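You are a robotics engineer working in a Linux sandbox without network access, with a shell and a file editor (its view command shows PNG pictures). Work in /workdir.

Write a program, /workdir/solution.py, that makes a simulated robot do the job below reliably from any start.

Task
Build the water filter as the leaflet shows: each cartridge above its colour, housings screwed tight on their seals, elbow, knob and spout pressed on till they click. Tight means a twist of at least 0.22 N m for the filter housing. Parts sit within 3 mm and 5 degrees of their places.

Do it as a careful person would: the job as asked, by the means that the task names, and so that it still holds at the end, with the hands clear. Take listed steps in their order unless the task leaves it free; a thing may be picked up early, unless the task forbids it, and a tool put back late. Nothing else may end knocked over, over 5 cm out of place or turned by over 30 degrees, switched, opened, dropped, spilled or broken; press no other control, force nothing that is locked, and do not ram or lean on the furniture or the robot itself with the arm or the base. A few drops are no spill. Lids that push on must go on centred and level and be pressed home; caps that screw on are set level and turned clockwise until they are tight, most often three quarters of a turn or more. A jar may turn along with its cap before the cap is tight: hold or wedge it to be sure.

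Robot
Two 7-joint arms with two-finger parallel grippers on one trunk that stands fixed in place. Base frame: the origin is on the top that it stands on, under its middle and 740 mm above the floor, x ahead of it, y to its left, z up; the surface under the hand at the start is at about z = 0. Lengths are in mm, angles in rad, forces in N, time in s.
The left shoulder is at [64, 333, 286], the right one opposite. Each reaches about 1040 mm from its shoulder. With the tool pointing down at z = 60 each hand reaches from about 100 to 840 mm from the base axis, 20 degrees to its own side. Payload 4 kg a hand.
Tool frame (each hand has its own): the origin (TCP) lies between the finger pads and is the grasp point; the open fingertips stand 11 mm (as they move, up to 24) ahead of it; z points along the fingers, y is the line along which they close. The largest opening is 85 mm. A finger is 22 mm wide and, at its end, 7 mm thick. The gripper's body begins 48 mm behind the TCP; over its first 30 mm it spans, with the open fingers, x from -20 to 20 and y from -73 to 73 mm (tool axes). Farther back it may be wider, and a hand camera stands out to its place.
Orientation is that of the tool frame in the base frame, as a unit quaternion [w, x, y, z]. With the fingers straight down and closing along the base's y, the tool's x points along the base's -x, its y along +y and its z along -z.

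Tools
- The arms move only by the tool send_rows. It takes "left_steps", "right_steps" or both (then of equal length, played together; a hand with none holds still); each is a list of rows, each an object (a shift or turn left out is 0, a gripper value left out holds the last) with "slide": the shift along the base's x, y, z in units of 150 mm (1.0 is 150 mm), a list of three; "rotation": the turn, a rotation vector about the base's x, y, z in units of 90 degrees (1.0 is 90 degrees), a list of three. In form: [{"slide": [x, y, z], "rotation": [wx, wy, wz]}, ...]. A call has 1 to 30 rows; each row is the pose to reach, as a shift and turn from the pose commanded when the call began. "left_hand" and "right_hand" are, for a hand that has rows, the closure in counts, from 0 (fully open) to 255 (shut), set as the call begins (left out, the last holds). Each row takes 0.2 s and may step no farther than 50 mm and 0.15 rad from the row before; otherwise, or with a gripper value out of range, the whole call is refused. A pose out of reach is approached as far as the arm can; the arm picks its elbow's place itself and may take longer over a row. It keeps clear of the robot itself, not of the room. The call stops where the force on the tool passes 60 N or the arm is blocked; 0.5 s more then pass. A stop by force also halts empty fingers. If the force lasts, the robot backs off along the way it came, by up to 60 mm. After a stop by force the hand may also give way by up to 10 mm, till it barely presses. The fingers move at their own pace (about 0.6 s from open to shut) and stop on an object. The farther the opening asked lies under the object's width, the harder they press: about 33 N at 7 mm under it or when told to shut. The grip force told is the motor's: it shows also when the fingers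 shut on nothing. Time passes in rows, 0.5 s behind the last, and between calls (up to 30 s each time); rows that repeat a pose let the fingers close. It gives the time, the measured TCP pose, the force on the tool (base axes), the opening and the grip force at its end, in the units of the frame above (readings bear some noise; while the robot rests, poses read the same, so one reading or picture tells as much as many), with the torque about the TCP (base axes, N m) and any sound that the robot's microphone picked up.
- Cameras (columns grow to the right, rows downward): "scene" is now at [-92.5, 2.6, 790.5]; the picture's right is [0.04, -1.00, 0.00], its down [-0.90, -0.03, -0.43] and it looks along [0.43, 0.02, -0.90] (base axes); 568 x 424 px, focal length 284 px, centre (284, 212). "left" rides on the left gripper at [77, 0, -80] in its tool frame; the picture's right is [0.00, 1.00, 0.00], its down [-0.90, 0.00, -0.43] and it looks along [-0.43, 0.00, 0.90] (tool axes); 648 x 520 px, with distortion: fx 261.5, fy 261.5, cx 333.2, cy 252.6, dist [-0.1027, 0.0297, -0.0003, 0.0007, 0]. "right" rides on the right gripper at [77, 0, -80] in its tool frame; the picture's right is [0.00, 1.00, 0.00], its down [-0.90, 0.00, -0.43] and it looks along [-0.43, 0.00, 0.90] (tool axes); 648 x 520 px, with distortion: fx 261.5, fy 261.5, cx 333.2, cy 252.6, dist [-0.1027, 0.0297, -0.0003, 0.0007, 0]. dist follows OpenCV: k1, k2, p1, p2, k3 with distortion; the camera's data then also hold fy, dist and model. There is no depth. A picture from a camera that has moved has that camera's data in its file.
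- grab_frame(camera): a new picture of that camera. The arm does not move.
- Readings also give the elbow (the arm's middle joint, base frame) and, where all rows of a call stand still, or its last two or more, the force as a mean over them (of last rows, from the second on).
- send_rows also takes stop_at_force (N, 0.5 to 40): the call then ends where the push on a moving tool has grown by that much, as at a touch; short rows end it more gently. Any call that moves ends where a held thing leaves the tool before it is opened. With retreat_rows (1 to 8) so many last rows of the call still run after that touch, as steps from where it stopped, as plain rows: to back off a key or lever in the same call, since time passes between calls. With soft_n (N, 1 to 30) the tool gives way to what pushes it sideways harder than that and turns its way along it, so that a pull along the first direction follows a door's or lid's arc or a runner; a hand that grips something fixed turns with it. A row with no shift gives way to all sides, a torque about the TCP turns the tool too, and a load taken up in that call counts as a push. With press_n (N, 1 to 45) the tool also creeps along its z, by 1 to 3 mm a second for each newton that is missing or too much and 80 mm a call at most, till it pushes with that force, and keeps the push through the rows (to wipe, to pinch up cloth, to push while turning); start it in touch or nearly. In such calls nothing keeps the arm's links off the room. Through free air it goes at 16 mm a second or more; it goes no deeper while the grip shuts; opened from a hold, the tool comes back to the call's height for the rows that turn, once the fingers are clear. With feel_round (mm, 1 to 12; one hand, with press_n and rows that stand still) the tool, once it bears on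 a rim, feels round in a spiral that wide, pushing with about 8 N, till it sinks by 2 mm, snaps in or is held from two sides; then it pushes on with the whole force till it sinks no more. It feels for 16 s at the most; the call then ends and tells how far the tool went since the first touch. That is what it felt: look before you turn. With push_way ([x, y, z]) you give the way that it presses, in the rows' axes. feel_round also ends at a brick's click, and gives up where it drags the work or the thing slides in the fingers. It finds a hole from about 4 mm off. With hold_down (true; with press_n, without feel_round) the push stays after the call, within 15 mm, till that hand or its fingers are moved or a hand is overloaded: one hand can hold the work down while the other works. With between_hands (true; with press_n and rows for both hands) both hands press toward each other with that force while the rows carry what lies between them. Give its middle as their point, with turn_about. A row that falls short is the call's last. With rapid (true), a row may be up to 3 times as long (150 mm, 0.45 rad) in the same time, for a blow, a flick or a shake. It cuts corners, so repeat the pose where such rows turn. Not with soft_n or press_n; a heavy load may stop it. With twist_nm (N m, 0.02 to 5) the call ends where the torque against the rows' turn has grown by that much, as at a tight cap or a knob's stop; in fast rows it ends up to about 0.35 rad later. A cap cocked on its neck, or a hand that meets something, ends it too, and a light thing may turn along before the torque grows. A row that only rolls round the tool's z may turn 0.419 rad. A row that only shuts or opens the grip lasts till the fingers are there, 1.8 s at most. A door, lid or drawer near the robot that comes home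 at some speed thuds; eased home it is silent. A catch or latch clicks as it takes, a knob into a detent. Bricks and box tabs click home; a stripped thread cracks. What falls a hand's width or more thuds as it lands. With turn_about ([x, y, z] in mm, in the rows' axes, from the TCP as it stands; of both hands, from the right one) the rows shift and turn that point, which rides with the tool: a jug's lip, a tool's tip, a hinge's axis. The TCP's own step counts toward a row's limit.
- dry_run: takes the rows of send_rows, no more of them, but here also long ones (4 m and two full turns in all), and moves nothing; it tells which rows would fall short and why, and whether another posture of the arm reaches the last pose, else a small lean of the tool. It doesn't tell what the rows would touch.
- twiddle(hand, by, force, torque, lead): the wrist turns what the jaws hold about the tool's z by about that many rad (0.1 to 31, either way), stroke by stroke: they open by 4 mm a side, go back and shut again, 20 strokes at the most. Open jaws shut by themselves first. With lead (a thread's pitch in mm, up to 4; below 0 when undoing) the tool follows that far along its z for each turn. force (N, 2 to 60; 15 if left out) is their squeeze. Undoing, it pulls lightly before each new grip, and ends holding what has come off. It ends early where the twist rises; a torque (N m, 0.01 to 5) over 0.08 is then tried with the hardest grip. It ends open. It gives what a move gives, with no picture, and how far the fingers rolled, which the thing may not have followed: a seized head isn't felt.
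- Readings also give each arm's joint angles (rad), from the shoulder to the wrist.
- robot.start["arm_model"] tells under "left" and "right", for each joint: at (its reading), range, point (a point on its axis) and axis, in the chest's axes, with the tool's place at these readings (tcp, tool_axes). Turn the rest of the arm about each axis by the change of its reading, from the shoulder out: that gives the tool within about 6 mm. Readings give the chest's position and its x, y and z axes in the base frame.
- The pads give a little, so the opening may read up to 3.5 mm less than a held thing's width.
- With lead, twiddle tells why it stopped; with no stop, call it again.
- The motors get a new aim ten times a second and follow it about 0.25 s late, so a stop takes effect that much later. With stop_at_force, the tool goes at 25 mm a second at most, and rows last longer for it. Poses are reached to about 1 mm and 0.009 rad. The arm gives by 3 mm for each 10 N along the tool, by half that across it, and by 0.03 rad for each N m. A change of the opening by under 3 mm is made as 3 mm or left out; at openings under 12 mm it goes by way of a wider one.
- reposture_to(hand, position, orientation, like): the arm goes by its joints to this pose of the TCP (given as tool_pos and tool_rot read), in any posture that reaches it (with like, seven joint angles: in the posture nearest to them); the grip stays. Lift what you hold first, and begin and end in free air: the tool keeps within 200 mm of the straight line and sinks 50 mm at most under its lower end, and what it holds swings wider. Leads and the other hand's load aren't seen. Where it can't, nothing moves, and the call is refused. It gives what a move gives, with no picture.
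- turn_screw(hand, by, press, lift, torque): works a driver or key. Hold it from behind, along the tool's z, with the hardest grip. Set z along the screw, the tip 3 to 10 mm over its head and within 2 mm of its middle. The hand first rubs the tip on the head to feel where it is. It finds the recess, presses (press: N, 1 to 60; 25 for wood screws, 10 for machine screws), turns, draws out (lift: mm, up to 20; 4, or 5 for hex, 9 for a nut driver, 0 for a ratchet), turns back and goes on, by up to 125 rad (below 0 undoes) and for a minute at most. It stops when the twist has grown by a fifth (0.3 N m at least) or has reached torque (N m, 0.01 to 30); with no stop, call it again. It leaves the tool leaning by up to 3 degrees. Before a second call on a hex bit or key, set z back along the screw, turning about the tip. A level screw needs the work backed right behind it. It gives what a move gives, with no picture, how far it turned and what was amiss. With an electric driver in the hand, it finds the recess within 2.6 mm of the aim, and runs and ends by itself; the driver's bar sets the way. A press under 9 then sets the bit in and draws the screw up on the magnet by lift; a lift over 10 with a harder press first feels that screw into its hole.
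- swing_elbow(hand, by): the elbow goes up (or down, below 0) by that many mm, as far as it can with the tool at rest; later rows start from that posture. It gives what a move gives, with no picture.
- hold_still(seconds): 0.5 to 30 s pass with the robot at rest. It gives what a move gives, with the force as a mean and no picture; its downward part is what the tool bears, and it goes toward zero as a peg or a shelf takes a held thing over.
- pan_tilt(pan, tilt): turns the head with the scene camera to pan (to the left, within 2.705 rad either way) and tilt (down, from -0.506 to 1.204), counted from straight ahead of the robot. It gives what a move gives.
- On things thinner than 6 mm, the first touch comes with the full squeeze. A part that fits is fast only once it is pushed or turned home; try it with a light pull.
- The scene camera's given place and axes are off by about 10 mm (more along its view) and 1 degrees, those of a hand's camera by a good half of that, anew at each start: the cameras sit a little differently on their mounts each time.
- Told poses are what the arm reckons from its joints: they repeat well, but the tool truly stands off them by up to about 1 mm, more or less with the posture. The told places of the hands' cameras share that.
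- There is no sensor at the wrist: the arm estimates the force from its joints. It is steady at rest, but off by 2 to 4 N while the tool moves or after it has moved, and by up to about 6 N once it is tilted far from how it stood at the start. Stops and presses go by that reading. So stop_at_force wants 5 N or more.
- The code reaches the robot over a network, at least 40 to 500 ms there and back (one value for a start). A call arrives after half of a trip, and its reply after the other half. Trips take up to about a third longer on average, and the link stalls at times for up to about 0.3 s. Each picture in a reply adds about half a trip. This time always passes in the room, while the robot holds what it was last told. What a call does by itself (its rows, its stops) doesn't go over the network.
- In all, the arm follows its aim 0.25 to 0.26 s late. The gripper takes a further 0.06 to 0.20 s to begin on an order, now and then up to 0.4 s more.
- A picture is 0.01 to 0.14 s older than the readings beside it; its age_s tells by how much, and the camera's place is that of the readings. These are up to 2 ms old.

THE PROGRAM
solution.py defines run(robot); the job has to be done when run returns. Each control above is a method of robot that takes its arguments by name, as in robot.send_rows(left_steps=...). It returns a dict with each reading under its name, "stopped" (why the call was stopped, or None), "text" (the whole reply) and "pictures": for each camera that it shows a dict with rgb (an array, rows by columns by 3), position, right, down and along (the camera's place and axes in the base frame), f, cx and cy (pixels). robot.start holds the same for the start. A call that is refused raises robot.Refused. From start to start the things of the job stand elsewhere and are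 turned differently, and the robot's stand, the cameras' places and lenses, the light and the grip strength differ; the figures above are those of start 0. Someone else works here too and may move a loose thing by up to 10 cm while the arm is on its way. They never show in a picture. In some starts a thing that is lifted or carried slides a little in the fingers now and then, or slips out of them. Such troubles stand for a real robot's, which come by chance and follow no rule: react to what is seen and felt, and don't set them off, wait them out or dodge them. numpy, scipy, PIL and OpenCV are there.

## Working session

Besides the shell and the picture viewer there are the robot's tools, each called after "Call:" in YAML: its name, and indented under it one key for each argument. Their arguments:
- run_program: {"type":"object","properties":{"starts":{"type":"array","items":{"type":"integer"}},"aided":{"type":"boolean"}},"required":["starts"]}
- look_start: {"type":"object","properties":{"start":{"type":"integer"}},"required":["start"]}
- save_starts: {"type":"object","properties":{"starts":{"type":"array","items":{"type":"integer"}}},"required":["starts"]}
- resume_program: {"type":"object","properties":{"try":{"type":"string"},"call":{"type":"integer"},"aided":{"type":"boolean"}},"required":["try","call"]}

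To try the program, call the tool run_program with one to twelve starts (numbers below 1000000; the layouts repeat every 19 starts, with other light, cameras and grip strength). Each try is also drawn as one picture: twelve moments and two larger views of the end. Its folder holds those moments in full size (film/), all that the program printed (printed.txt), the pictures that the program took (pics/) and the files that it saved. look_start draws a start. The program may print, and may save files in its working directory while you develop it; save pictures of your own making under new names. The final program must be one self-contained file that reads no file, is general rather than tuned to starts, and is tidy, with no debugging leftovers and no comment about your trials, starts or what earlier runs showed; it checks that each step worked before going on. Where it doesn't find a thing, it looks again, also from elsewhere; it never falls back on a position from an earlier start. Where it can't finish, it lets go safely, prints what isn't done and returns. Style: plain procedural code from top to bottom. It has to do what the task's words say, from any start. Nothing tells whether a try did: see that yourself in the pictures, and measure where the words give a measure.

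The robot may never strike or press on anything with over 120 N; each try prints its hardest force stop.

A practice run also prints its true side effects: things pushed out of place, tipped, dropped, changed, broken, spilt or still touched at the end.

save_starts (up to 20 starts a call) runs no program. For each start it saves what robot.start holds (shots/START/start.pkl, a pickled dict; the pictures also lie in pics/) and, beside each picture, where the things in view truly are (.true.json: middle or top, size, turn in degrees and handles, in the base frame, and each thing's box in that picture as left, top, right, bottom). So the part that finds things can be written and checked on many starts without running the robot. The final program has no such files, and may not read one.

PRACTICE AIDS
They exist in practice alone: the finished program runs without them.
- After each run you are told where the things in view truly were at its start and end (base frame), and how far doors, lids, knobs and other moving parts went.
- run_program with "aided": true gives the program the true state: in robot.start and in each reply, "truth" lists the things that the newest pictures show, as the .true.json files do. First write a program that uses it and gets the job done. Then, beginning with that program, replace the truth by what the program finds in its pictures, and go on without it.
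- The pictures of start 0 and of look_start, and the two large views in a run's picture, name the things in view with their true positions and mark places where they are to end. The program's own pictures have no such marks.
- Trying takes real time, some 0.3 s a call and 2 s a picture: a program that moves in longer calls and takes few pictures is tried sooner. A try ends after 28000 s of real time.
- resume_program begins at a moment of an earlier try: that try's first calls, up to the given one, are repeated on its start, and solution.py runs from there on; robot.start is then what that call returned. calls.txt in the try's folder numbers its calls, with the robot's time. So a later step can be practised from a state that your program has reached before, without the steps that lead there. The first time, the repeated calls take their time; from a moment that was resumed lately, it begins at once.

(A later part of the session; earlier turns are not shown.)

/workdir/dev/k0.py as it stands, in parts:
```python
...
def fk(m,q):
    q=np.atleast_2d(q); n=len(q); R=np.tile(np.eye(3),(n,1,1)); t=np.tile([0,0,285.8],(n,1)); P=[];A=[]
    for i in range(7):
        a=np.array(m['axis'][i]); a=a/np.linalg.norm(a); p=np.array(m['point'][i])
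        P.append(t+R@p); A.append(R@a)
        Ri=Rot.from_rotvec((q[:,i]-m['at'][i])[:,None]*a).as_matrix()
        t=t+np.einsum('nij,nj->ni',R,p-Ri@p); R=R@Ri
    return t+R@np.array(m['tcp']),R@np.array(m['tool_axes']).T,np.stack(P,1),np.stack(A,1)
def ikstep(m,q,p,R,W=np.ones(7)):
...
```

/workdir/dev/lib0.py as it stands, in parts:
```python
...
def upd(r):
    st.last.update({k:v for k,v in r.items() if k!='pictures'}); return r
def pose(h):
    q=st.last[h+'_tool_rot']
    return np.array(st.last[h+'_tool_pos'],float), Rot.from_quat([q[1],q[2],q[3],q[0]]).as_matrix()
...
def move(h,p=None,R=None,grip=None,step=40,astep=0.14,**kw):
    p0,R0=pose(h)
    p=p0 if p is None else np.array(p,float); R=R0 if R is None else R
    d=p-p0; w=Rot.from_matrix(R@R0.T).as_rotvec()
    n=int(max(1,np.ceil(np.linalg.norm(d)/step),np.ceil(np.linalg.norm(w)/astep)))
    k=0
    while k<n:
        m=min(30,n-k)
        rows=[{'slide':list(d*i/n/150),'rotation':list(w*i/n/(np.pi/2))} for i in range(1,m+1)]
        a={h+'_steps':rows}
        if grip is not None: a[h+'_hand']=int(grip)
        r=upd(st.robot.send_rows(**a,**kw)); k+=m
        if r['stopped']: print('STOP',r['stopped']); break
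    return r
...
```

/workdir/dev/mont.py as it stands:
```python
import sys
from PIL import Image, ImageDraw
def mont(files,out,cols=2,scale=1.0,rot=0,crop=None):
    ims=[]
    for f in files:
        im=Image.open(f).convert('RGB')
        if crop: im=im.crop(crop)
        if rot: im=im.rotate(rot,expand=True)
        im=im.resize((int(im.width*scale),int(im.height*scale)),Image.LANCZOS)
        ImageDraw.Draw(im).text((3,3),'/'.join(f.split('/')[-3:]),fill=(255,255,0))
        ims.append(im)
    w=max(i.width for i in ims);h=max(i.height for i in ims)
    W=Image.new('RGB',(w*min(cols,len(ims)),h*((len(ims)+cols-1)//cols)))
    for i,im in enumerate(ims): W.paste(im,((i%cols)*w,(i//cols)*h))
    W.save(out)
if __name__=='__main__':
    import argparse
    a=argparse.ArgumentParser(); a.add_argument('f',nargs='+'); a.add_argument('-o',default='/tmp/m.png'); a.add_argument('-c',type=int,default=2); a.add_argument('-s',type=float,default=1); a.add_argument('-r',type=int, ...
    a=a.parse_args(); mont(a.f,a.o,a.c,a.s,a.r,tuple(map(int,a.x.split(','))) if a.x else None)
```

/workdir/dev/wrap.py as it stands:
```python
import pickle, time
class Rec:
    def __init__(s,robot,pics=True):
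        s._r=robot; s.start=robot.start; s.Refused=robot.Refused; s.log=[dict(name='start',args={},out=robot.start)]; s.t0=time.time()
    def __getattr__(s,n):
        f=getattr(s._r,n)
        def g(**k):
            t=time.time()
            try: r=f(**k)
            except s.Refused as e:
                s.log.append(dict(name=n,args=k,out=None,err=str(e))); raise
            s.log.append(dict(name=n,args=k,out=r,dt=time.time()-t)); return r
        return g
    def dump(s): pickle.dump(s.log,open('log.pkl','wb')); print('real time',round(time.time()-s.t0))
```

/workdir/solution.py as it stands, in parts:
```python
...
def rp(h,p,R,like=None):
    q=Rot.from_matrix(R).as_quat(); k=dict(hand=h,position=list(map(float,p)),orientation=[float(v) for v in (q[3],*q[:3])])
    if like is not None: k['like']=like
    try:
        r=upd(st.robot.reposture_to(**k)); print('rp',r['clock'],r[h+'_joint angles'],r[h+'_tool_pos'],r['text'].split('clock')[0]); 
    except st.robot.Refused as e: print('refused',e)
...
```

View /tmp/a.png

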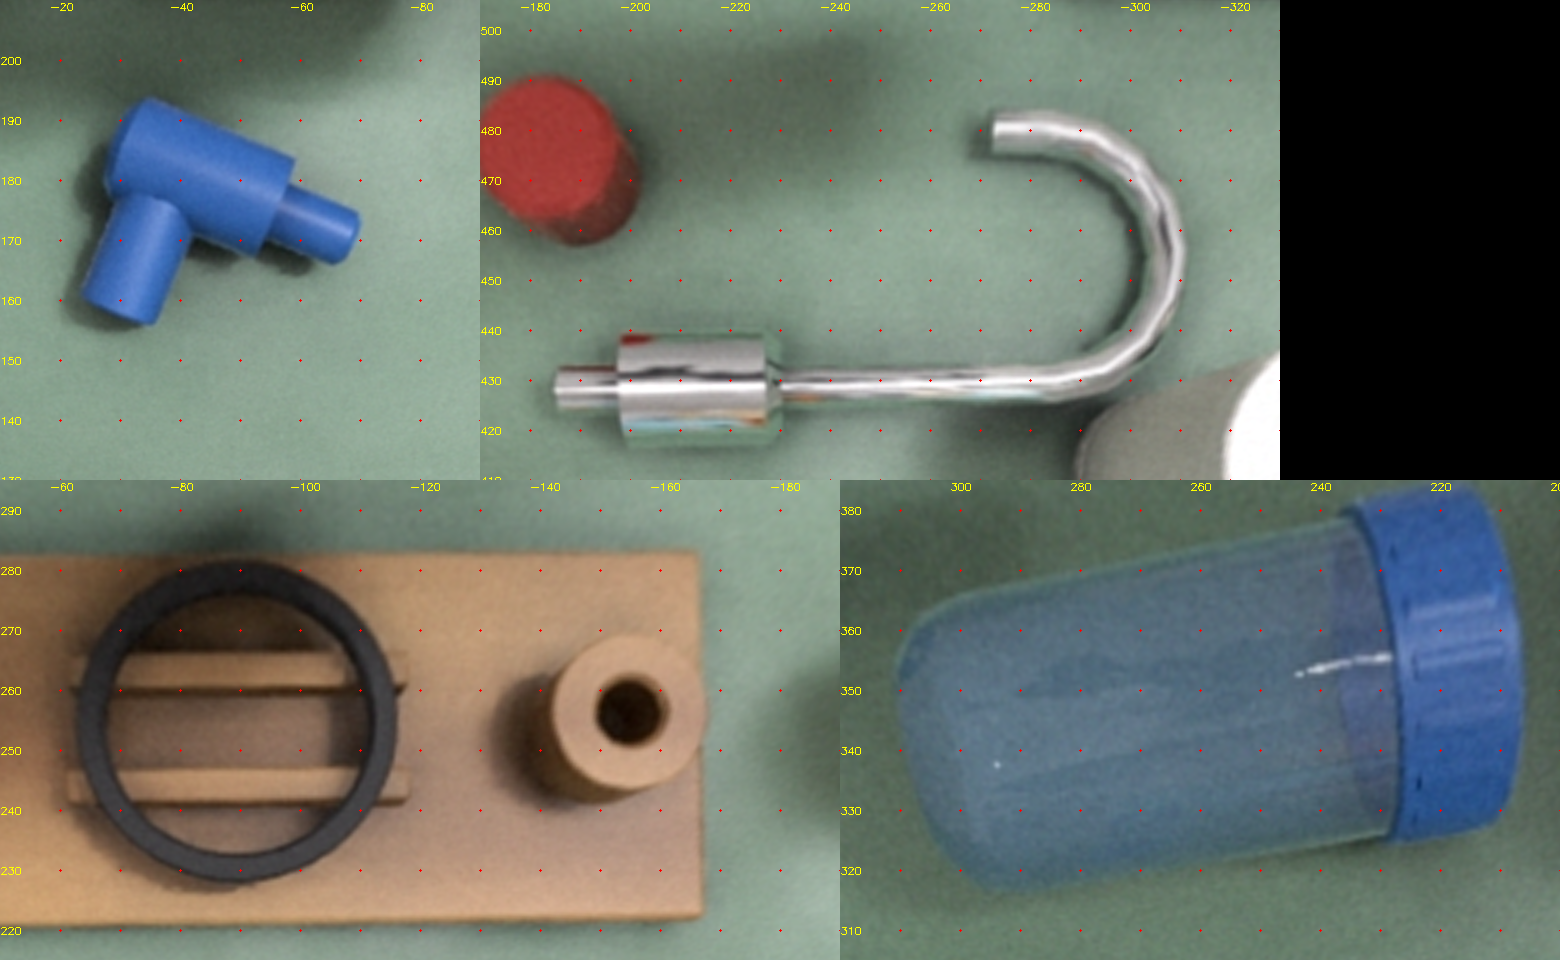

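```bash
cd /workdir; mkdir -p dev/src; cat > dev/src/10_shapes.py <<'E'
"""Builds the water filter: seals, cartridges, housings, knob, elbow and spout, in the leaflet's order.

Lengths are in mm. A pose is a 4 x 4 matrix. A part's own frame has its origin at the end that goes
down and z up along its axis; x points along the elbow's branch and the spout's hook.
"""
from types import SimpleNamespace

import cv2
import numpy as np
from scipy import ndimage
from scipy.spatial.transform import Rotation

HANDS = ("left", "right")
UP = np.array([0.0, 0.0, 1.0])
S = SimpleNamespace()  # what the robot knows in the current run


class Setback(Exception):
    """A step that did not work and may be tried again."""


# ---------------------------------------------------------------- poses

def shift(x=0.0, y=0.0, z=0.0):
    pose = np.eye(4)
    pose[:3, 3] = x, y, z
    return pose


def turn(axis, degrees):
    pose = np.eye(4)
    pose[:3, :3] = Rotation.from_euler(axis, degrees, degrees=True).as_matrix()
    return pose


def twist(six):
    """The pose for a shift and a rotation vector, the latter in hundredths of a radian."""
    pose = shift(*six[:3])
    pose[:3, :3] = cv2.Rodrigues(np.asarray(six[3:6], float) / 100)[0]
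    return pose


def inverse(pose):
    return np.linalg.inv(pose)


def place(pose, points):
    return points @ np.swapaxes(pose[..., :3, :3], -1, -2) + pose[..., None, :3, 3]


def unit(vector):
    return vector / (np.linalg.norm(vector, axis=-1, keepdims=True) + 1e-12)


def frame_along(origin, axis):
    """A frame with z along the axis and x level."""
    z = unit(np.asarray(axis, float))
    x = unit(np.cross(UP, z)) if abs(z[2]) < 0.999 else unit(np.array([1.0, 0, 0]) - z[0] * z)
    pose = shift(*origin)
    pose[:3, :3] = np.c_[x, np.cross(z, x), z]
    return pose


def heading(vector):
    return np.degrees(np.arctan2(vector[1], vector[0]))


def angle_between(a, b):
    return np.degrees(np.arccos(np.clip(unit(a) @ unit(b), -1, 1)))


# ---------------------------------------------------------------- shapes

def turned(profile, pose=np.eye(4), sides=40):
    """A convex piece turned from (radius, height) pairs: its hull points and a cylinder round it."""
    a = np.arange(sides) * 2 * np.pi / sides
    points = np.vstack([np.c_[r * np.cos(a), r * np.sin(a), np.full(sides, z)] for r, z in profile])
    radius, (low, high) = max(r for r, _ in profile), (profile[0][1], profile[-1][1])
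    return SimpleNamespace(points=place(pose, points), pose=pose @ shift(z=(low + high) / 2),
                           half=np.array([radius, (high - low) / 2]))


def rod(a, b, radius, sides=20):
    a, b = np.array(a, float), np.array(b, float)
    return turned([(radius, 0), (radius, np.linalg.norm(b - a))], frame_along(a, b - a), sides)


def block(low, high, pose=np.eye(4)):
    corners = np.stack(np.meshgrid(*zip(low, high)), -1).reshape(-1, 3).astype(float)
    return SimpleNamespace(points=place(pose, corners), pose=pose @ shift(*corners.mean(0)),
                           half=np.subtract(high, low) / 2)


def chain(points, radius):
    return [rod(a, b, radius, 12) for a, b in zip(points, points[1:])]


HOOK = [(25.5 - 25.5 * np.cos(a), 0, 97 + 25.5 * np.sin(a)) for a in np.linspace(0, np.pi, 9)]
LOOP = [(24 * np.cos(a), 24 * np.sin(a), 2.5) for a in np.linspace(0, 2 * np.pi, 17)]
SHAPES = {
    "seal": chain(LOOP, 2.5),
    "cartridge": [turned([(16, 0), (16, 80)])],
    "housing": [turned([(27, 0), (27, 18)]), turned([(24.5, 18), (24.5, 82), (22, 89), (16, 92)])],
    "knob": [turned([(13, 0), (13, 21.5), (11.5, 23)])],
    "elbow": [turned([(4, 0), (4.7, 1), (4.7, 13)], sides=20), turned([(8.5, 13), (8.5, 39.5), (6, 42)]),
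              rod((0, 0, 32.5), (26, 0, 32.5), 6.4)],
    "spout": [turned([(4, 0), (4.7, 1), (4.7, 13)], sides=20), turned([(11, 13), (11, 43)]),
              *chain([(0, 0, 43), *HOOK, (51, 0, 87)], 4.3)],
}

# The base's frame lies on the table under its middle: x to the back, y towards the inlet.
DECK, NECK_TOP = 30.0, 46.0
NECKS = (85.0, 0.0, -85.0)
INLET, STEM, OUTLET = (0.0, 143.0), (-24.0, -143.0), (24.0, -143.0)
SHAPES["base"] = [block((-45, -165, 0), (45, 165, DECK)),
                  *[rod((0, y, DECK), (0, y, NECK_TOP), 21.5) for y in NECKS],
                  rod((*INLET, DECK), (*INLET, 46), 11.4, 40), rod((*OUTLET, DECK), (*OUTLET, 46), 11.4, 40),
                  rod((*STEM, DECK), (*STEM, 50), 4)]

# The seal board has two rails under each seal, and at each end a socket that a stem can stand in.
STANDS, STAND_TOP, RAIL_TOP = (150.0, -150.0), 24.0, 16.0
SHAPES["board"] = [block((-34, -170, 0), (34, 170, 6)),
                   *[rod((0, y, 6), (0, y, STAND_TOP), 12, 40) for y in STANDS],
                   *[block((x - 2.5, y - 28, 6), (x + 2.5, y + 28, RAIL_TOP)) for x in (-9.5, 9.5) for y in NECKS]]


def depth_field(piece, pose, points):
    """The signed distance of the points from a piece of a thing that has this pose."""
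    own = pose @ piece.pose
    local = (points - own[:3, 3]) @ own[:3, :3]
    if len(piece.half) == 2:
        local = np.stack([np.hypot(local[..., 0], local[..., 1]), local[..., 2]], -1)
    out = np.abs(local) - piece.half
    return np.linalg.norm(np.maximum(out, 0), axis=-1) + np.minimum(out.max(-1), 0)


def balls_of(kind):
    """Spheres (x, y, z, radius) that roughly fill a part."""
    balls = []
    for piece in SHAPES[kind]:
        radius, half = piece.half
        reach = max(half - 0.6 * radius, 0)
        for z in np.linspace(-reach, reach, int(2 * reach / radius) + 2):
            balls.append([*place(piece.pose, np.array([[0, 0, z]]))[0], radius])
    return np.array(balls)


E
cat > dev/src/20_arms.py <<'E'
# ---------------------------------------------------------------- the arms

OPEN = 85.0
TRUNK = [rod((0, 0, 0), (0, 0, 90), 48), block((-70, -26, 50), (80, 26, 115)),
         rod((0, 0, 100), (-110, 0, 760), 32), rod((-110, 0, 700), (-110, 0, 900), 100),
         *[rod((60, y, 0), (60, y, 330), 50) for y in (330, -330)]]


def tip_reach(width):
    """How far the fingertips stand ahead of the tool's origin at an opening."""
    return np.sqrt(57.15 ** 2 - (width / 2 - 4.9) ** 2) - 32


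def finger_balls(width):
    """Spheres in the tool's frame that fill both fingers with their links."""
    y, z = width / 2, tip_reach(width)
    one = [(x, y + t, z, 0) for x in (-11, 11) for t in (0, 7)]
    one += [(x, y + 3.5, z - d, 3.5) for x in (-7.5, 0, 7.5) for d in (3.5, 12, 22, 33)]
    one += [(0, y + 8, z - d, 7) for d in (12, 22, 32)]
    one += [(x, y + t, z - d, 9) for x in (-7, 7) for t, d in ((9, 44), (24, 50))]
    one += [(x, (y + 24) * (1 - k) + 60 * k, (z - 50) * (1 - k) - 82 * k, 10) for x in (-6, 6) for k in (0.5, 1)]
    one += [(x, (y + 9) / 2 + 6, (z - 44) / 2 - 38, 9) for x in (-11, 11)]
    one = np.array(one)
    return np.vstack([one, one * [1, -1, 1, 1]])


HAND_BALLS = np.array([(0, y, -64, 17) for y in (-16, 0, 16)] + [(0, y, -86, 21) for y in (-25, 25)]
                      + [(0, 0, z, 41) for z in (-120, -155, -190, -225, -260)]
                      + [(-43, y, z, 17) for y in (-7, 7) for z in (-93, -106)]
                      + [(80, 0, -97, 26), (50, 0, -112, 12)] + [(60, y, -153, 21) for y in (-28, 0, 28)], float)


def hand_balls(width):
    return np.vstack([finger_balls(width), HAND_BALLS])


def learn_arm(model, chest):
    axes = unit(np.array(model["axis"], float))
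    cross = np.array([np.cross(np.eye(3), axis) for axis in axes])
    tool = shift(*(np.array(model["tcp"]) + chest))
    tool[:3, :3] = Rotation.from_matrix(np.array(model["tool_axes"]).T).as_matrix()
    return SimpleNamespace(at=np.array(model["at"]), axes=axes, cross=cross, tool=tool,
                           points=np.array(model["point"]) + chest, limits=np.array(model["range"]))


def forward(hand, joints):
    """Tool poses, joint places and joint axes for rows of joint angles."""
    arm = S.arms[hand]
    change = np.atleast_2d(joints) - arm.at
    pose = np.tile(np.eye(4), (len(change), 1, 1))
    points, axes = [], []
    for i, (k, point) in enumerate(zip(arm.cross, arm.points)):
        points.append(pose[:, :3, :3] @ point + pose[:, :3, 3])
        axes.append(pose[:, :3, :3] @ arm.axes[i])
        a = change[:, i, None, None]
        step = np.eye(3) + np.sin(a) * k + (1 - np.cos(a)) * (k @ k)
        pose[:, :3, :3] = pose[:, :3, :3] @ step
        pose[:, :3, 3] = points[-1] - pose[:, :3, :3] @ point
    return pose @ arm.tool, np.stack(points, 1), np.stack(axes, 1)


def converge(hand, joints, goals, rounds):
    """Moves rows of joint angles the least way to the goal poses; also gives what is left, in mm."""
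    for k in range(rounds + 1):
        tool, points, axes = forward(hand, joints)
        spin = 0.5 * np.cross(tool[:, :3, :3], goals[..., :3, :3], axis=-2).sum(-1)
        error = np.c_[(goals[..., :3, 3] - tool[:, :3, 3]) / 1000, spin]
        if k == rounds:
            return joints, np.linalg.norm(error, axis=1) * 1000
        jac = np.concatenate([np.cross(axes, tool[:, None, :3, 3] - points) / 1000, axes], 2)
        gain = np.linalg.solve(np.swapaxes(jac, 1, 2) @ jac + 1e-5 * np.eye(6), error[..., None])
        joints = joints + np.clip((jac @ gain)[..., 0], -0.3, 0.3)


def zyz_angles(rot):
    """Both sets of z-y-z angles of rotation matrices."""
    first = np.stack([np.arctan2(rot[..., 1, 2], rot[..., 0, 2]), np.arccos(np.clip(rot[..., 2, 2], -1, 1)),
                      np.arctan2(rot[..., 2, 1], -rot[..., 2, 0])], -1)
    second = np.stack([first[..., 0] + np.pi, -first[..., 1], first[..., 2] + np.pi], -1)
    return first, second


def postures(hand, goals):
    """Joint angles that reach the goal poses with the elbow swung to several places, and their goals' numbers."""
    tool, points, axes = (v[0] for v in forward(hand, np.zeros(7)))
    shoulder = np.r_[points[0, :2], points[1, 2]]
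    upper, fore, reach = np.diff([points[1, 2], points[3, 2], points[5, 2], tool[2, 3]])
    swings = np.radians([0, -20, 20, -40, 40, -62, 62, -85, 85])
    index, swing = np.repeat(np.arange(len(goals)), len(swings)), np.tile(swings, len(goals))[:, None]
    span = goals[index, :3, 3] - reach * goals[index, :3, 2] - shoulder
    far = np.linalg.norm(span, axis=1, keepdims=True)
    keep = (far[:, 0] > 235) & (far[:, 0] < upper + fore - 8)
    index, swing, far, along = index[keep], swing[keep], far[keep], unit(span[keep])
    side = unit(np.cross(UP, along))
    out = np.cross(along, side) * np.cos(swing) + side * np.sin(swing)
    cos = (upper ** 2 + far ** 2 - fore ** 2) / (2 * upper * far)
    z3, y3 = cos * along + np.sqrt(1 - cos ** 2) * out, np.cross(out, along)
    z4 = unit(far * along - upper * z3)
    bend = np.arccos((z3 * z4).sum(1, keepdims=True))
    wrist = np.stack([np.cross(y3, z4), y3, z4], 1) @ goals[index, :3, :3] @ tool[:3, :3].T
    rows = np.vstack([np.c_[a, bend, b] for a in zyz_angles(np.stack([np.cross(y3, z3), y3, z3], 2))
                      for b in zyz_angles(wrist)])
    rows = (rows * np.sign(axes.sum(1)) + np.pi) % (2 * np.pi) - np.pi
    index = np.tile(index, 4)
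    keep = joint_room(hand, rows) > -0.05
    if not keep.any():
        return rows[keep], index[keep]
    rows, left = converge(hand, rows[keep], goals[index[keep]], 4)
    return rows[left < 1], index[keep][left < 1]


def joint_room(hand, joints):
    """How far the nearest joint is from its stop, in rad."""
    limits = S.arms[hand].limits
    return np.minimum(joints - limits[:, 0], limits[:, 1] - joints).min(-1)


def arm_balls(points, axes):
    """Centres and radii of spheres that fill the upper arm and the forearm."""
    k = np.array([0.3, 0.5, 0.7, 0.88])[:, None]
    shoulder, elbow, wrist = points[:, 1, None], points[:, 3, None], points[:, 5, None]
    sides = np.array([-1.0, 1.0])[:, None]
    centres = [shoulder + k * (elbow - shoulder), elbow + 28 * sides * axes[:, 3, None],
               elbow + k * (wrist - elbow), wrist + 20 * sides * axes[:, 5, None]]
    return np.concatenate(centres, 1), np.array([54] * 4 + [52] * 2 + [50, 46, 44, 44] + [42] * 2, float)


def other_hand(hand):
    return HANDS[1 - HANDS.index(hand)]


def tool_pose(hand):
    w, x, y, z = S.read[hand + "_tool_rot"]
    pose = shift(*S.read[hand + "_tool_pos"])
    pose[:3, :3] = Rotation.from_quat([x, y, z, w]).as_matrix()
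    return pose


def joints_of(hand):
    return np.array(S.read[hand + "_joint angles"])


def width_of(hand):
    return S.read[hand + "_grip_width"]


# ---------------------------------------------------------------- keeping clear

FAR = 40.0  # gaps wider than this are all the same


def gap_to_pieces(pieces, pose, centres, radii, gap):
    """Lowers the spheres' gaps to their distances from the pieces."""
    corners = place(pose, np.vstack([piece.points for piece in pieces]))
    reach = (radii + FAR)[:, None]
    near = np.flatnonzero(((centres > corners.min(0) - reach) & (centres < corners.max(0) + reach)).all(1))
    if len(near):
        for piece in pieces:
            gap[near] = np.minimum(gap[near], depth_field(piece, pose, centres[near]) - radii[near])


def room_gap(centres, radii, skip=None, table=True):
    """The least gap, for each row of spheres, to the table, the room and all things but the skipped one."""
    shape = centres.shape[:-1]
    centres, radii = centres.reshape(-1, 3), np.broadcast_to(radii, shape).ravel()
    gap = np.minimum(FAR, S.wall - centres[:, 1] - radii)
    if table:
        gap = np.minimum(gap, centres[:, 2] - radii)
    if S.furniture:
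        gap_to_pieces(S.furniture, np.eye(4), centres, radii, gap)
    if S.clutter is not None:
        cells = ((centres - S.clutter.origin) / S.clutter.cell).T
        near = np.flatnonzero(((cells >= 0) & (cells <= np.array(S.clutter.field.shape)[:, None] - 1)).all(0))
        gap[near] = np.minimum(gap[near], ndimage.map_coordinates(S.clutter.field, cells[:, near], order=1) - radii[near])
    for thing in S.things:
        if thing is not skip and thing.pose is not None:
            gap_to_pieces(SHAPES[thing.kind], thing.pose, centres, radii, gap)
    return gap.reshape(shape).min(-1)


def body_gap(hand, centres, radii):
    """The least gap, for each row of spheres, to the trunk, the arms' feet and the other arm."""
    shape = centres.shape[:-1]
    centres, radii = centres.reshape(-1, 3), np.broadcast_to(radii, shape).ravel()
    gap = np.full(len(radii), FAR)
    tool, points, axes = (v[0] for v in forward(other_hand(hand), joints_of(other_hand(hand))))
    limbs = [rod(points[1], points[3], 70, 6), rod(points[3], points[5], 70, 6), rod(points[5], tool[:3, 3], 95, 6)]
    for piece in TRUNK + limbs + [rod(p - 70 * UP, p + 70 * UP, 70, 6) for p in points[[1, 3, 5]]]:
        gap_to_pieces([piece], np.eye(4), centres, radii, gap)
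    return gap.reshape(shape).min(-1)


def limb_gap(hand, joints):
    """The least gap of the arm's links, and of the hand to its own upper arm."""
    tool, points, axes = forward(hand, joints)
    centres, radii = arm_balls(points, axes)
    grip = place(tool, HAND_BALLS[:, :3])
    own = np.linalg.norm(grip[:, :, None] - centres[:, None, :4], axis=-1) - HAND_BALLS[:, 3, None] - radii[:4]
    return np.minimum.reduce([room_gap(centres, radii), body_gap(hand, centres[:, 1:], radii[1:]), own.min((1, 2))])


def hand_gap(hand, tools, balls, skip=None):
    centres = place(tools, balls[:, :3])
    return np.minimum(room_gap(centres, balls[:, 3], skip), body_gap(hand, centres, balls[:, 3]) - 8)


def carried_balls(hand):
    """Spheres in the tool's frame for the hand as it is now, with what it holds."""
    balls, held = hand_balls(width_of(hand)), S.held[hand]
    if held:
        own = balls_of(held.kind)
        balls = np.vstack([balls, np.c_[place(held.in_hand, own[:, :3]), own[:, 3]]])
    return balls


def best_posture(hand, ways, costs, spare=0.15):
    """Picks one of several ways, each a list of tool poses to pass in straight lines, and a posture for it.

    Gives the way's number, the joint angles at its first pose and the total cost, or None.
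    """
    ways = np.array(ways)
    rows, index = postures(hand, ways[:, 0])
    if not len(rows):
        return None
    now, score, room, gap = rows, np.array(costs, float)[index], joint_room(hand, rows), limb_gap(hand, rows)
    keep = (room > spare) & (gap > 8)
    rows, now, index, score, room, gap = (v[keep] for v in (rows, now, index, score, room, gap))
    bent = np.abs(now[:, 5])
    for leg in range(1, ways.shape[1]):
        if not len(rows):
            return None
        for k in (1 / 3, 2 / 3, 1):
            now, left = converge(hand, now, ways[index, leg - 1] * (1 - k) + ways[index, leg] * k, 2)
            room = np.minimum(room, np.where(left < 2, joint_room(hand, now), -1))
            bent = np.minimum(bent, np.abs(now[:, 5]))
        gap = np.minimum(gap, limb_gap(hand, now))
    score = (score + 6 * np.maximum(0.45 - room, 0) + 0.08 * np.maximum(30 - gap, 0) + 5 * np.maximum(0.4 - bent, 0)
             + 0.25 * np.linalg.norm(rows - joints_of(hand), axis=1) + 0.5 * np.abs(rows[:, 1])
             + 1.5 * np.maximum(0.7 - now[:, 3], 0))
    score[(room < spare) | (gap < 8)] = np.inf
    if not len(score) or not np.isfinite(score.min()):
        return None
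    best = np.argmin(score)
    return index[best], rows[best], score[best]


# ---------------------------------------------------------------- moving

def call(name, **arguments):
    reply = getattr(S.robot, name)(**arguments)
    S.read.update({key: value for key, value in reply.items() if key != "pictures"})
    return reply


def send(hand, rows, width=None, **options):
    """Sends rows of (shift in mm, rotation vector in rad), with an opening in mm."""
    options[hand + "_steps"] = [{"slide": [float(v) / 150 for v in slide], "rotation": [float(v) * 2 / np.pi for v in spin]}
                                for slide, spin in rows]
    if width is not None:
        options[hand + "_hand"] = int(np.clip(round((OPEN + 0.2 - width) * 3), 0, 255))
    return call("send_rows", **options)


def stand_still(count):
    return [(np.zeros(3), np.zeros(3))] * count


def glide(hand, goal, step=20.0, **options):
    """Moves the tool in a straight line."""
    now = tool_pose(hand)
    slide, spin = goal[:3, 3] - now[:3, 3], Rotation.from_matrix(goal[:3, :3] @ now[:3, :3].T).as_rotvec()
    count = int(np.clip(np.ceil(max(np.linalg.norm(slide) / step, np.linalg.norm(spin) / 0.1)), 1, 30))
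    return send(hand, [(slide * k / count, spin * k / count) for k in range(1, count + 1)], **options)


def set_width(hand, width):
    return send(hand, stand_still(1), width)


def leg_gap(hand, start, end, balls):
    """The gaps along a straight way in joint space."""
    count = int(np.abs(end - start).max() / 0.04) + 2
    rows = np.linspace(start, end, count)
    return np.minimum(limb_gap(hand, rows), hand_gap(hand, forward(hand, rows)[0], balls, S.held[hand]))


def find_route(hand, start, end):
    """Joint angles to pass between two postures, so that nothing is touched."""
    balls = carried_balls(hand)
    ends = [leg_gap(hand, q, q, balls)[0] for q in (start, end)]

    def free(a, b):
        gaps = leg_gap(hand, a, b, balls)
        rows = np.linspace(a, b, len(gaps))
        need = [gap - 2 + 20 * np.abs(rows - q).max(1) for gap, q in zip(ends, (start, end))]
        return (gaps >= np.minimum.reduce([*need, np.full(len(gaps), 20.0)])).all()

    if free(start, end):
        return [end]
    trees = [[[start]], [[end]]]
    for tree, q in zip(trees, (start, end)):
        pose = forward(hand, q)[0]
        for rise in ((0, 0, 70), (0, -30, 140), (-40, -60, 220)):
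            via = converge(hand, q[None], shift(*rise) @ pose, 6)[0][0]
            if joint_room(hand, via) > 0.05 and free(tree[-1][-1], via):
                tree.append(tree[-1] + [via])
    pairs = sorted(((a, b) for a in trees[0] for b in trees[1]), key=lambda pair: len(pair[0]) + len(pair[1]))
    for a, b in pairs[1:]:
        if free(a[-1], b[-1]):
            return a[1:] + b[::-1]
    limits = S.arms[hand].limits
    for attempt in range(400):
        mix = S.dice.random()
        via = start * mix + end * (1 - mix) + S.dice.normal(0, 0.25 + attempt / 400, 7)
        via = np.clip(via, limits[:, 0] + 0.1, limits[:, 1] - 0.1)
        if leg_gap(hand, via, via, balls)[0] < 25:
            continue
        links = []
        for tree in trees:
            nearest = sorted(tree, key=lambda path: np.linalg.norm(path[-1] - via) + 0.3 * len(path))[:2]
            links.append(next((path for path in nearest if free(path[-1], via)), None))
            if links[-1]:
                tree.append(links[-1] + [via])
        if all(links):
            return links[0][1:] + [via] + links[1][::-1]
    raise Setback(f"no clear way for the {hand} arm")


def swing_to(hand, joints, pose=None, depth=0):
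    """Goes straight through joint space, in pieces along which the tool stays near a straight line."""
    rows = np.linspace(joints_of(hand), joints, 13)
    tools = forward(hand, rows)[0]
    points = tools[:, :3, 3]
    bulge = np.linalg.norm(points - np.linspace(points[0], points[-1], 13), axis=1).max()
    if bulge < 150 and points[:, 2].min() > points[[0, -1], 2].min() - 30:
        goal = tools[-1] if pose is None else pose
        x, y, z, w = Rotation.from_matrix(goal[:3, :3]).as_quat()
        try:
            reply = call("reposture_to", hand=hand, position=[float(v) for v in goal[:3, 3]],
                         orientation=[float(v) for v in (w, x, y, z)], like=[float(v) for v in joints])
            if reply["stopped"]:
                raise Setback(reply["stopped"])
            return
        except S.robot.Refused as refusal:
            if depth >= 3:
                raise Setback(str(refusal))
    swing_to(hand, rows[6], None, depth + 1)
    swing_to(hand, joints, pose, depth + 1)


def travel(hand, joints, pose):
    route = find_route(hand, joints_of(hand), joints)
    for via in route[:-1]:
        swing_to(hand, via)
    swing_to(hand, joints, pose)


def go_to_one_of(hand, poses, costs=None):
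    """Takes the tool to the best of some poses that is clear, and tells which it was, or None."""
    poses = np.array(poses)
    costs = np.zeros(len(poses)) if costs is None else np.array(costs, float)
    gaps = hand_gap(hand, poses, carried_balls(hand), S.held[hand])
    clear = np.flatnonzero(gaps > 15)
    found = len(clear) and best_posture(hand, poses[clear, None], costs[clear] + 0.03 * (FAR - gaps[clear]))
    if not found:
        return None
    travel(hand, found[1], poses[clear[found[0]]])
    return clear[found[0]]


E
cat > dev/aid.py <<'E'
# dev helpers: world from truth
np.set_printoptions(precision=2,suppress=True,linewidth=170)
DOWNP=turn('y',180)
def boot(robot):
    S.robot=robot; S.read=dict(robot.start); S.dice=np.random.default_rng(0)
    model=robot.start.get('arm_model') or __import__('pickle').load(open('/workdir/shots/0/start.pkl','rb'))['arm_model']
    S.arms={h:learn_arm(model[h],np.array([0,0,285.8])) for h in HANDS}
    S.held={h:None for h in HANDS}; S.things=[]; S.furniture=[]; S.clutter=None; S.wall=430
def truth_things(tr):
    out=[]
    for t in tr:
        n=t['name']; c=np.array(t['centre']); yaw=t['yaw']; k=None
        if n=='filter base': k,p='base',shift(c[0],c[1])@turn('z',yaw+90)
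        elif n=='seal board': k,p='board',shift(c[0],c[1])@turn('z',yaw+90)
        elif n=='housing seal': k,p='seal',shift(c[0],c[1],t['foot_top_z'][0])
        elif n.endswith(' cartridge') and 'tap' not in n: k,p='cartridge',shift(c[0],c[1],t['foot_top_z'][0])
        elif n=='valve knob': k,p='knob',shift(c[0],c[1],t['foot_top_z'][0])
        elif n=='filter housing':
            a=np.radians(yaw); b=np.radians(t['tilt']); ax=np.array([np.cos(a)*np.sin(b),np.sin(a)*np.sin(b),np.cos(b)]); k,p='housing',frame_along(c-46*ax,ax)
        elif n=='inlet elbow': k,p='elbow',shift(c[0],c[1],8.5)@turn('z',yaw)@turn('x',90)@shift(-8.75,0,-21)
        elif n=='swivel spout': k,p='spout',shift(c[0],c[1],9)@turn('z',yaw+77)@turn('x',93)@shift(-22,0,-65)
        elif n=='filter leaflet': S.furniture=[block((0,-210,0),(100,210,310),shift(c[0],c[1])@turn('z',yaw+90)@shift(-96)@turn('y',25))]
        if k: out.append(SimpleNamespace(kind=k,name=n,pose=p,in_hand=None))
    return out
def truth_world(robot):
    S.things=truth_things(robot.start['truth']); S.base=get('filter base')[0]; S.wall=S.base.pose[1,3]+430
def get(n): return [t for t in S.things if n in t.name]
def snap(h):
    r=call('grab_frame',camera=h); return r
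def tell(r,h,tag=''):
    print(tag,'t',S.read['clock'],'p',S.read[h+'_tool_pos'],'F',S.read[h+'_contact_force'],'T',S.read[h+'_torque'],'w',S.read[h+'_grip_width'],S.read[h+'_grip_force'],'|',r['stopped'],'|',r['text'].split('clock:')[0].strip(),[ (k,v) for k,v in r.items() if 'sound' in k or 'heard' in k])
def tr(r,n): return [(t['centre'],t['yaw'],t['tilt'],t['foot_top_z']) for t in r['truth'] if n in t['name']]
E
cat > dev/mk.sh <<'E'
#!/bin/bash
# usage: mk.sh exp.py  -> solution.py = sources + dev helpers + experiment
cd /workdir; cat dev/src/*.py dev/aid.py dev/wrap.py $1 > solution.py
cat >> solution.py <<'X'

def run(robot):
    robot=Rec(robot)
    try: exp(robot)
    finally: robot.dump()
X
E
chmod +x dev/mk.sh
cat > dev/e1.py <<'E'
def exp(robot):
    boot(robot); truth_world(robot); h='right'; B=S.base.pose
    def top(p,z,yaw=0): return shift(p[0],p[1],z)@turn('z',yaw)@DOWNP
    seals=sorted(get('housing seal'),key=lambda t:t.pose[1,3])
    for i,(seal,w) in enumerate(zip(seals,(51,49,52))):
        c=seal.pose[:3,3]; n=(B@shift(0,NECKS[2-i]))[:3,3]
        set_width(h,68)
        go_to_one_of(h,[top(c,100,-90)])
        z=18.5+tip_reach(w)-4
        tell(glide(h,top(c,z,-90),stop_at_force=8),h,'down'); glide(h,top(c,z,-90))
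        tell(set_width(h,w),h,'grip'); snap(h)
        tell(glide(h,top(c,90,-90),10),h,'lift'); print(tr(snap(h),'housing seal'))
        glide(h,top(n,80,-90)); glide(h,top(n,75,-90)); print(tr(snap(h),'housing seal'))
        tell(glide(h,top(n,z-18.5+34.5,-90),3,stop_at_force=8),h,'put'); print(tr(snap(h),'housing seal'))
        tell(set_width(h,64),h,'open'); glide(h,top(n,110,-90)); print(tr(snap(h),'housing seal'))
        seal.pose=shift(n[0],n[1],30)
E
dev/mk.sh dev/e1.py
```

```text
(no output)
```

Call:
run_program:
  starts: [0]
  aided: true

```text
start 0: the program ran to its end; ended at 78 s after 49 calls; force stops 0; side effects: none; picture: runs/007_start0/film.png
truly, at the start (base frame, mm): housing seal middle [253.0, 78.0, 19.0], turned -89.0 degrees; sediment cartridge middle [411.0, -310.0, 40.0], turned 155.0 degrees; housing seal middle [254.0, -7.0, 19.0], turned -89.0 degrees; carbon cartridge middle [97.0, 16.0, 40.0], turned 74.0 degrees; housing seal middle [255.0, -92.0, 19.0], turned -89.0 degrees; mineral cartridge middle [263.0, -244.0, 40.0], turned -15.0 degrees; filter housing middle [437.0, 371.0, 26.0], turned -2.0 degrees; filter housing middle [345.0, 261.0, 26.0], turned 100.0 degrees; filter housing middle [239.0, 303.0, 26.0], turned 94.0 degrees; inlet elbow middle [169.0, -48.0, 8.0], turned 158.0 degrees; valve knob middle [473.0, -189.0, 12.0], turned 31.0 degrees; swivel spout middle [452.0, -253.0, 9.0], turned -77.0 degrees; filter base middle [365.0, 10.0, 25.0], turned -90.0 degrees; seal board middle [254.0, -7.0, 12.0], turned -89.0 degrees; filter leaflet middle [610.0, 123.0, 133.0], turned -87.0 degrees; tap cover middle [400.0, -385.0, 19.0], turned -90.0 degrees
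truly, at the end (base frame, mm): housing seal middle [253.0, 77.0, 19.0], turned -90.0 degrees; sediment cartridge middle [411.0, -310.0, 40.0], turned 155.0 degrees; housing seal middle [254.0, -6.0, 19.0], turned -90.0 degrees; carbon cartridge middle [97.0, 16.0, 40.0], turned 74.0 degrees; housing seal middle [254.0, -92.0, 19.0], turned -90.0 degrees; mineral cartridge middle [263.0, -244.0, 40.0], turned -15.0 degrees; filter housing middle [437.0, 371.0, 26.0], turned -2.0 degrees; filter housing middle [345.0, 261.0, 26.0], turned 100.0 degrees; filter housing middle [239.0, 303.0, 26.0], turned 94.0 degrees; inlet elbow middle [169.0, -48.0, 8.0], turned 158.0 degrees; valve knob middle [473.0, -189.0, 12.0], turned 31.0 degrees; swivel spout middle [452.0, -253.0, 9.0], turned -77.0 degrees; filter base middle [365.0, 10.0, 25.0], turned -90.0 degrees; seal board middle [254.0, -7.0, 12.0], turned -89.0 degrees; filter leaflet middle [610.0, 123.0, 133.0], turned -87.0 degrees
16.0, 21.0]), ([254.0, -7.0, 19.0], -89.0, 0, [16.0, 21.0]), ([254.0, -92.0, 19.0], -90.0, 0, [16.0, 21.0])]
open t 25.0 p [365.0, -74.5, 54.8] F [-0.1, -0.3, 0.0] T [0.03, 0.05, 0.02] w 64.0 0.1 | None |  []
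[([253.0, 78.0, 19.0], -89.0, 0, [16.0, 21.0]), ([254.0, -7.0, 19.0], -89.0, 0, [16.0, 21.0]), ([254.0, -92.0, 19.0], -90.0, 0, [16.0, 21.0])]
down t 34.1 p [254.5, -7.1, 35.9] F [-0.1, -0.6, 0.5] T [0.01, 0.1, 0.18] w 68.0 0.0 | None |  []
grip t 36.5 p [254.6, -6.9, 36.2] F [0.4, -1.5, 0.2] T [0.15, 0.14, 0.17] w 50.1 1.4 | None |  []
lift t 39.2 p [253.3, -6.8, 90.7] F [0.6, -1.0, -0.7] T [0.11, 0.21, -0.15] w 49.1 0.1 | None |  []
[([253.0, 78.0, 19.0], -89.0, 0, [16.0, 21.0]), ([254.0, -6.0, 19.0], -90.0, 0, [16.0, 21.0]), ([254.0, -92.0, 19.0], -90.0, 0, [16.0, 21.0])]
[([253.0, 78.0, 19.0], -89.0, 0, [16.0, 21.0]), ([254.0, -6.0, 19.0], -90.0, 0, [16.0, 21.0]), ([254.0, -92.0, 19.0], -90.0, 0, [16.0, 21.0])]
put t 46.0 p [365.3, 10.2, 55.3] F [-0.2, -2.4, 6.0] T [0.13, 0.19, 0.02] w 49.7 1.1 | None |  []
[([253.0, 78.0, 19.0], -89.0, 0, [16.0, 21.0]), ([254.0, -6.0, 19.0], -90.0, 0, [16.0, 21.0]), ([254.0, -92.0, 19.0], -90.0, 0, [16.0, 21.0])]
open t 48.4 p [365.1, 10.2, 55.5] F [0.6, -1.1, 0.3] T [0.13, 0.21, 0.03] w 64.0 0.0 | None |  []
[([253.0, 78.0, 19.0], -89.0, 0, [16.0, 21.0]), ([254.0, -6.0, 19.0], -90.0, 0, [16.0, 21.0]), ([254.0, -92.0, 19.0], -90.0, 0, [16.0, 21.0])]
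down t 61.2 p [253.0, 77.5, 35.3] F [0.8, -1.2, 0.5] T [0.23, 0.21, 0.01] w 68.0 0.0 | None |  []
grip t 63.9 p [252.9, 78.6, 35.4] F [0.3, -0.5, -0.7] T [0.15, 0.13, -0.02] w 52.8 1.5 | None |  []
lift t 66.5 p [253.0, 77.3, 90.5] F [-0.9, -0.9, -1.2] T [0.13, -0.17, -0.12] w 52.0 0.0 | None |  []
[([253.0, 77.0, 19.0], -90.0, 0, [16.0, 21.0]), ([254.0, -6.0, 19.0], -90.0, 0, [16.0, 21.0]), ([254.0, -92.0, 19.0], -90.0, 0, [16.0, 21.0])]
[([253.0, 77.0, 19.0], -90.0, 0, [16.0, 21.0]), ([254.0, -6.0, 19.0], -90.0, 0, [16.0, 21.0]), ([254.0, -92.0, 19.0], -90.0, 0, [16.0, 21.0])]
put t 73.3 p [365.4, 95.2, 54.6] F [-0.5, -1.9, 6.6] T [0.01, 0.21, -0.02] w 52.4 1.4 | None |  []
[([253.0, 77.0, 19.0], -90.0, 0, [16.0, 21.0]), ([254.0, -6.0, 19.0], -90.0, 0, [16.0, 21.0]), ([254.0, -92.0, 19.0], -90.0, 0, [16.0, 21.0])]
open t 75.6 p [365.2, 95.1, 54.6] F [-0.5, 0.3, 0.9] T [-0.02, 0.08, -0.04] w 64.4 0.0 | None |  []
[([253.0, 77.0, 19.0], -90.0, 0, [16.0, 21.0]), ([254.0, -6.0, 19.0], -90.0, 0, [16.0, 21.0]), ([254.0, -92.0, 19.0], -90.0, 0, [16.0, 21.0])]
real time 35
```

```bash
cd /workdir; cut -c1-170 runs/007_start0/printed.txt | grep -v '^\[' | head -8; P=runs/007_start0/pics; F=($(ls $P/*.png | grep -v 000_)); python3 dev/mont.py ${F[0]} ${F[5]} ${F[8]} -c 3 -o /tmp/a.png -x 200,180,480,420 -s 2
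```

```text
down t 10.5 p [255.1, -93.0, 35.1] F [0.1, 0.1, 0.6] T [-0.09, 0.07, 0.19] w 68.0 0.0 | None |  []
grip t 13.1 p [255.0, -91.8, 36.1] F [0.1, -0.1, -0.5] T [-0.07, 0.04, 0.1] w 51.6 0.1 | None |  []
lift t 15.8 p [255.1, -92.1, 90.9] F [0.1, -0.8, -0.5] T [0.15, 0.09, -0.04] w 51.2 0.1 | None |  []
put t 22.6 p [365.3, -74.4, 54.8] F [-0.8, -1.3, 6.9] T [0.08, 0.01, -0.03] w 51.6 0.9 | None |  []
open t 25.0 p [365.0, -74.5, 54.8] F [-0.1, -0.3, 0.0] T [0.03, 0.05, 0.02] w 64.0 0.1 | None |  []
down t 34.1 p [254.5, -7.1, 35.9] F [-0.1, -0.6, 0.5] T [0.01, 0.1, 0.18] w 68.0 0.0 | None |  []
grip t 36.5 p [254.6, -6.9, 36.2] F [0.4, -1.5, 0.2] T [0.15, 0.14, 0.17] w 50.1 1.4 | None |  []
lift t 39.2 p [253.3, -6.8, 90.7] F [0.6, -1.0, -0.7] T [0.11, 0.21, -0.15] w 49.1 0.1 | None |  []
```

View /tmp/a.png

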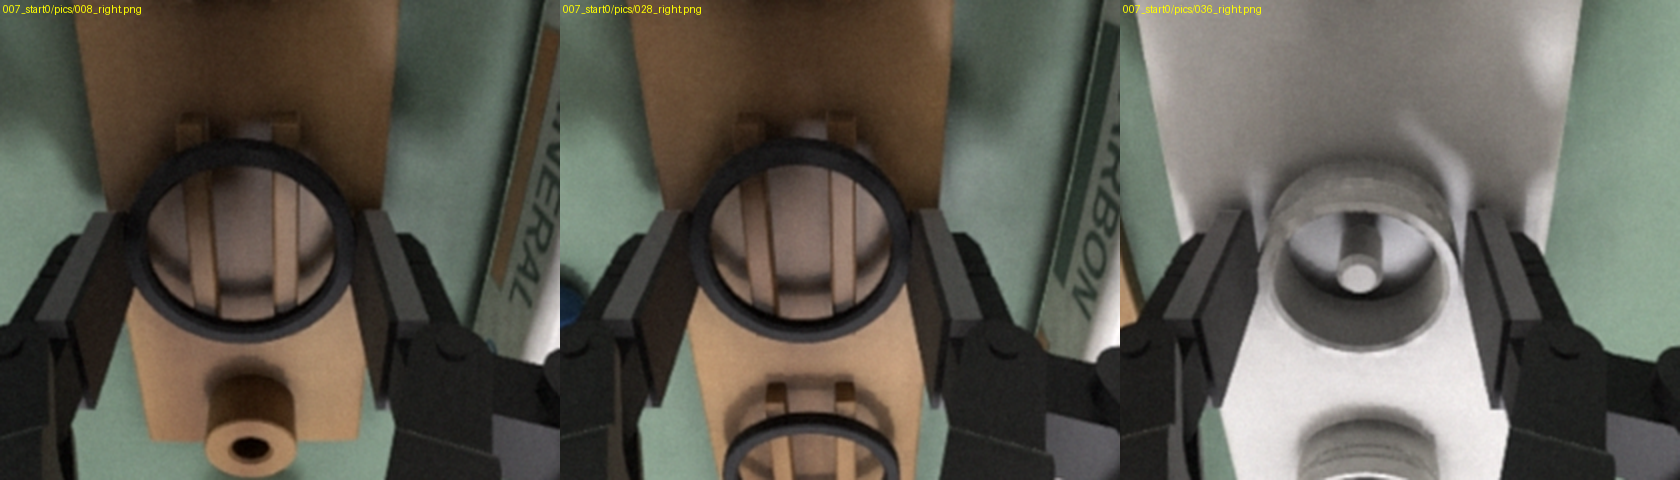

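```bash
cd /workdir; cat > dev/e1.py <<'E'
def exp(robot):
    boot(robot); truth_world(robot); h='right'; B=S.base.pose
    def top(p,z,yaw=0): return shift(p[0],p[1],z)@turn('z',yaw)@DOWNP
    def touch(p,z0,w):
        set_width(h,w); glide(h,top(p,z0+tip_reach(w)+10,-90)); f0=call('hold_still',seconds=.5)[h+'_mean force'][2]
        glide(h,top(p,z0+tip_reach(w)-8,-90),1,stop_at_force=10); r=call('hold_still',seconds=.5)
        f=r[h+'_mean force'][2]-f0; print('touch',p,w,'F',round(f,1),'tip z',round(r[h+'_tool_pos'][2]-tip_reach(w),2),r[h+'_grip_width'])
        glide(h,top(p,100,-90))
    go_to_one_of(h,[top((170,-170),100,-90)])
    for w in (85,50,20): touch((170,-170),0,w)
    glide(h,top((365,-32),100,-90)); touch((365,-32),30,50); touch((365,-32),30,20)
    glide(h,top((365,10),100,-90)); touch((365,10),46,36);  touch((365,10),44,2)
    glide(h,top((254,-50),100,-90)); touch((254,-50),6,30)
    seals=sorted(get('housing seal'),key=lambda t:t.pose[1,3])
    for i,(seal,w) in enumerate(zip(seals,(50,47,44))):
        c=seal.pose[:3,3]; n=(B@shift(0,NECKS[2-i]))[:3,3]
        set_width(h,68)
        glide(h,top(c,100,-90))
        z=18.5+tip_reach(w)-8
        tell(glide(h,top(c,z,-90),stop_at_force=8),h,'down'); glide(h,top(c,z,-90))
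        tell(set_width(h,w),h,'grip'); snap(h)
        tell(glide(h,top(c,90,-90),10),h,'lift'); print(tr(snap(h),'housing seal'))
        glide(h,top(n,90,-90)); glide(h,top(n,85,-90)); print(tr(snap(h),'housing seal'))
        tell(glide(h,top(n,z-18.5+42,-90),3,stop_at_force=8),h,'put'); print(tr(snap(h),'housing seal'))
        tell(set_width(h,64),h,'open'); glide(h,top(n,110,-90)); print(tr(snap(h),'housing seal'))
E
dev/mk.sh dev/e1.py
```

```text
(no output)
```

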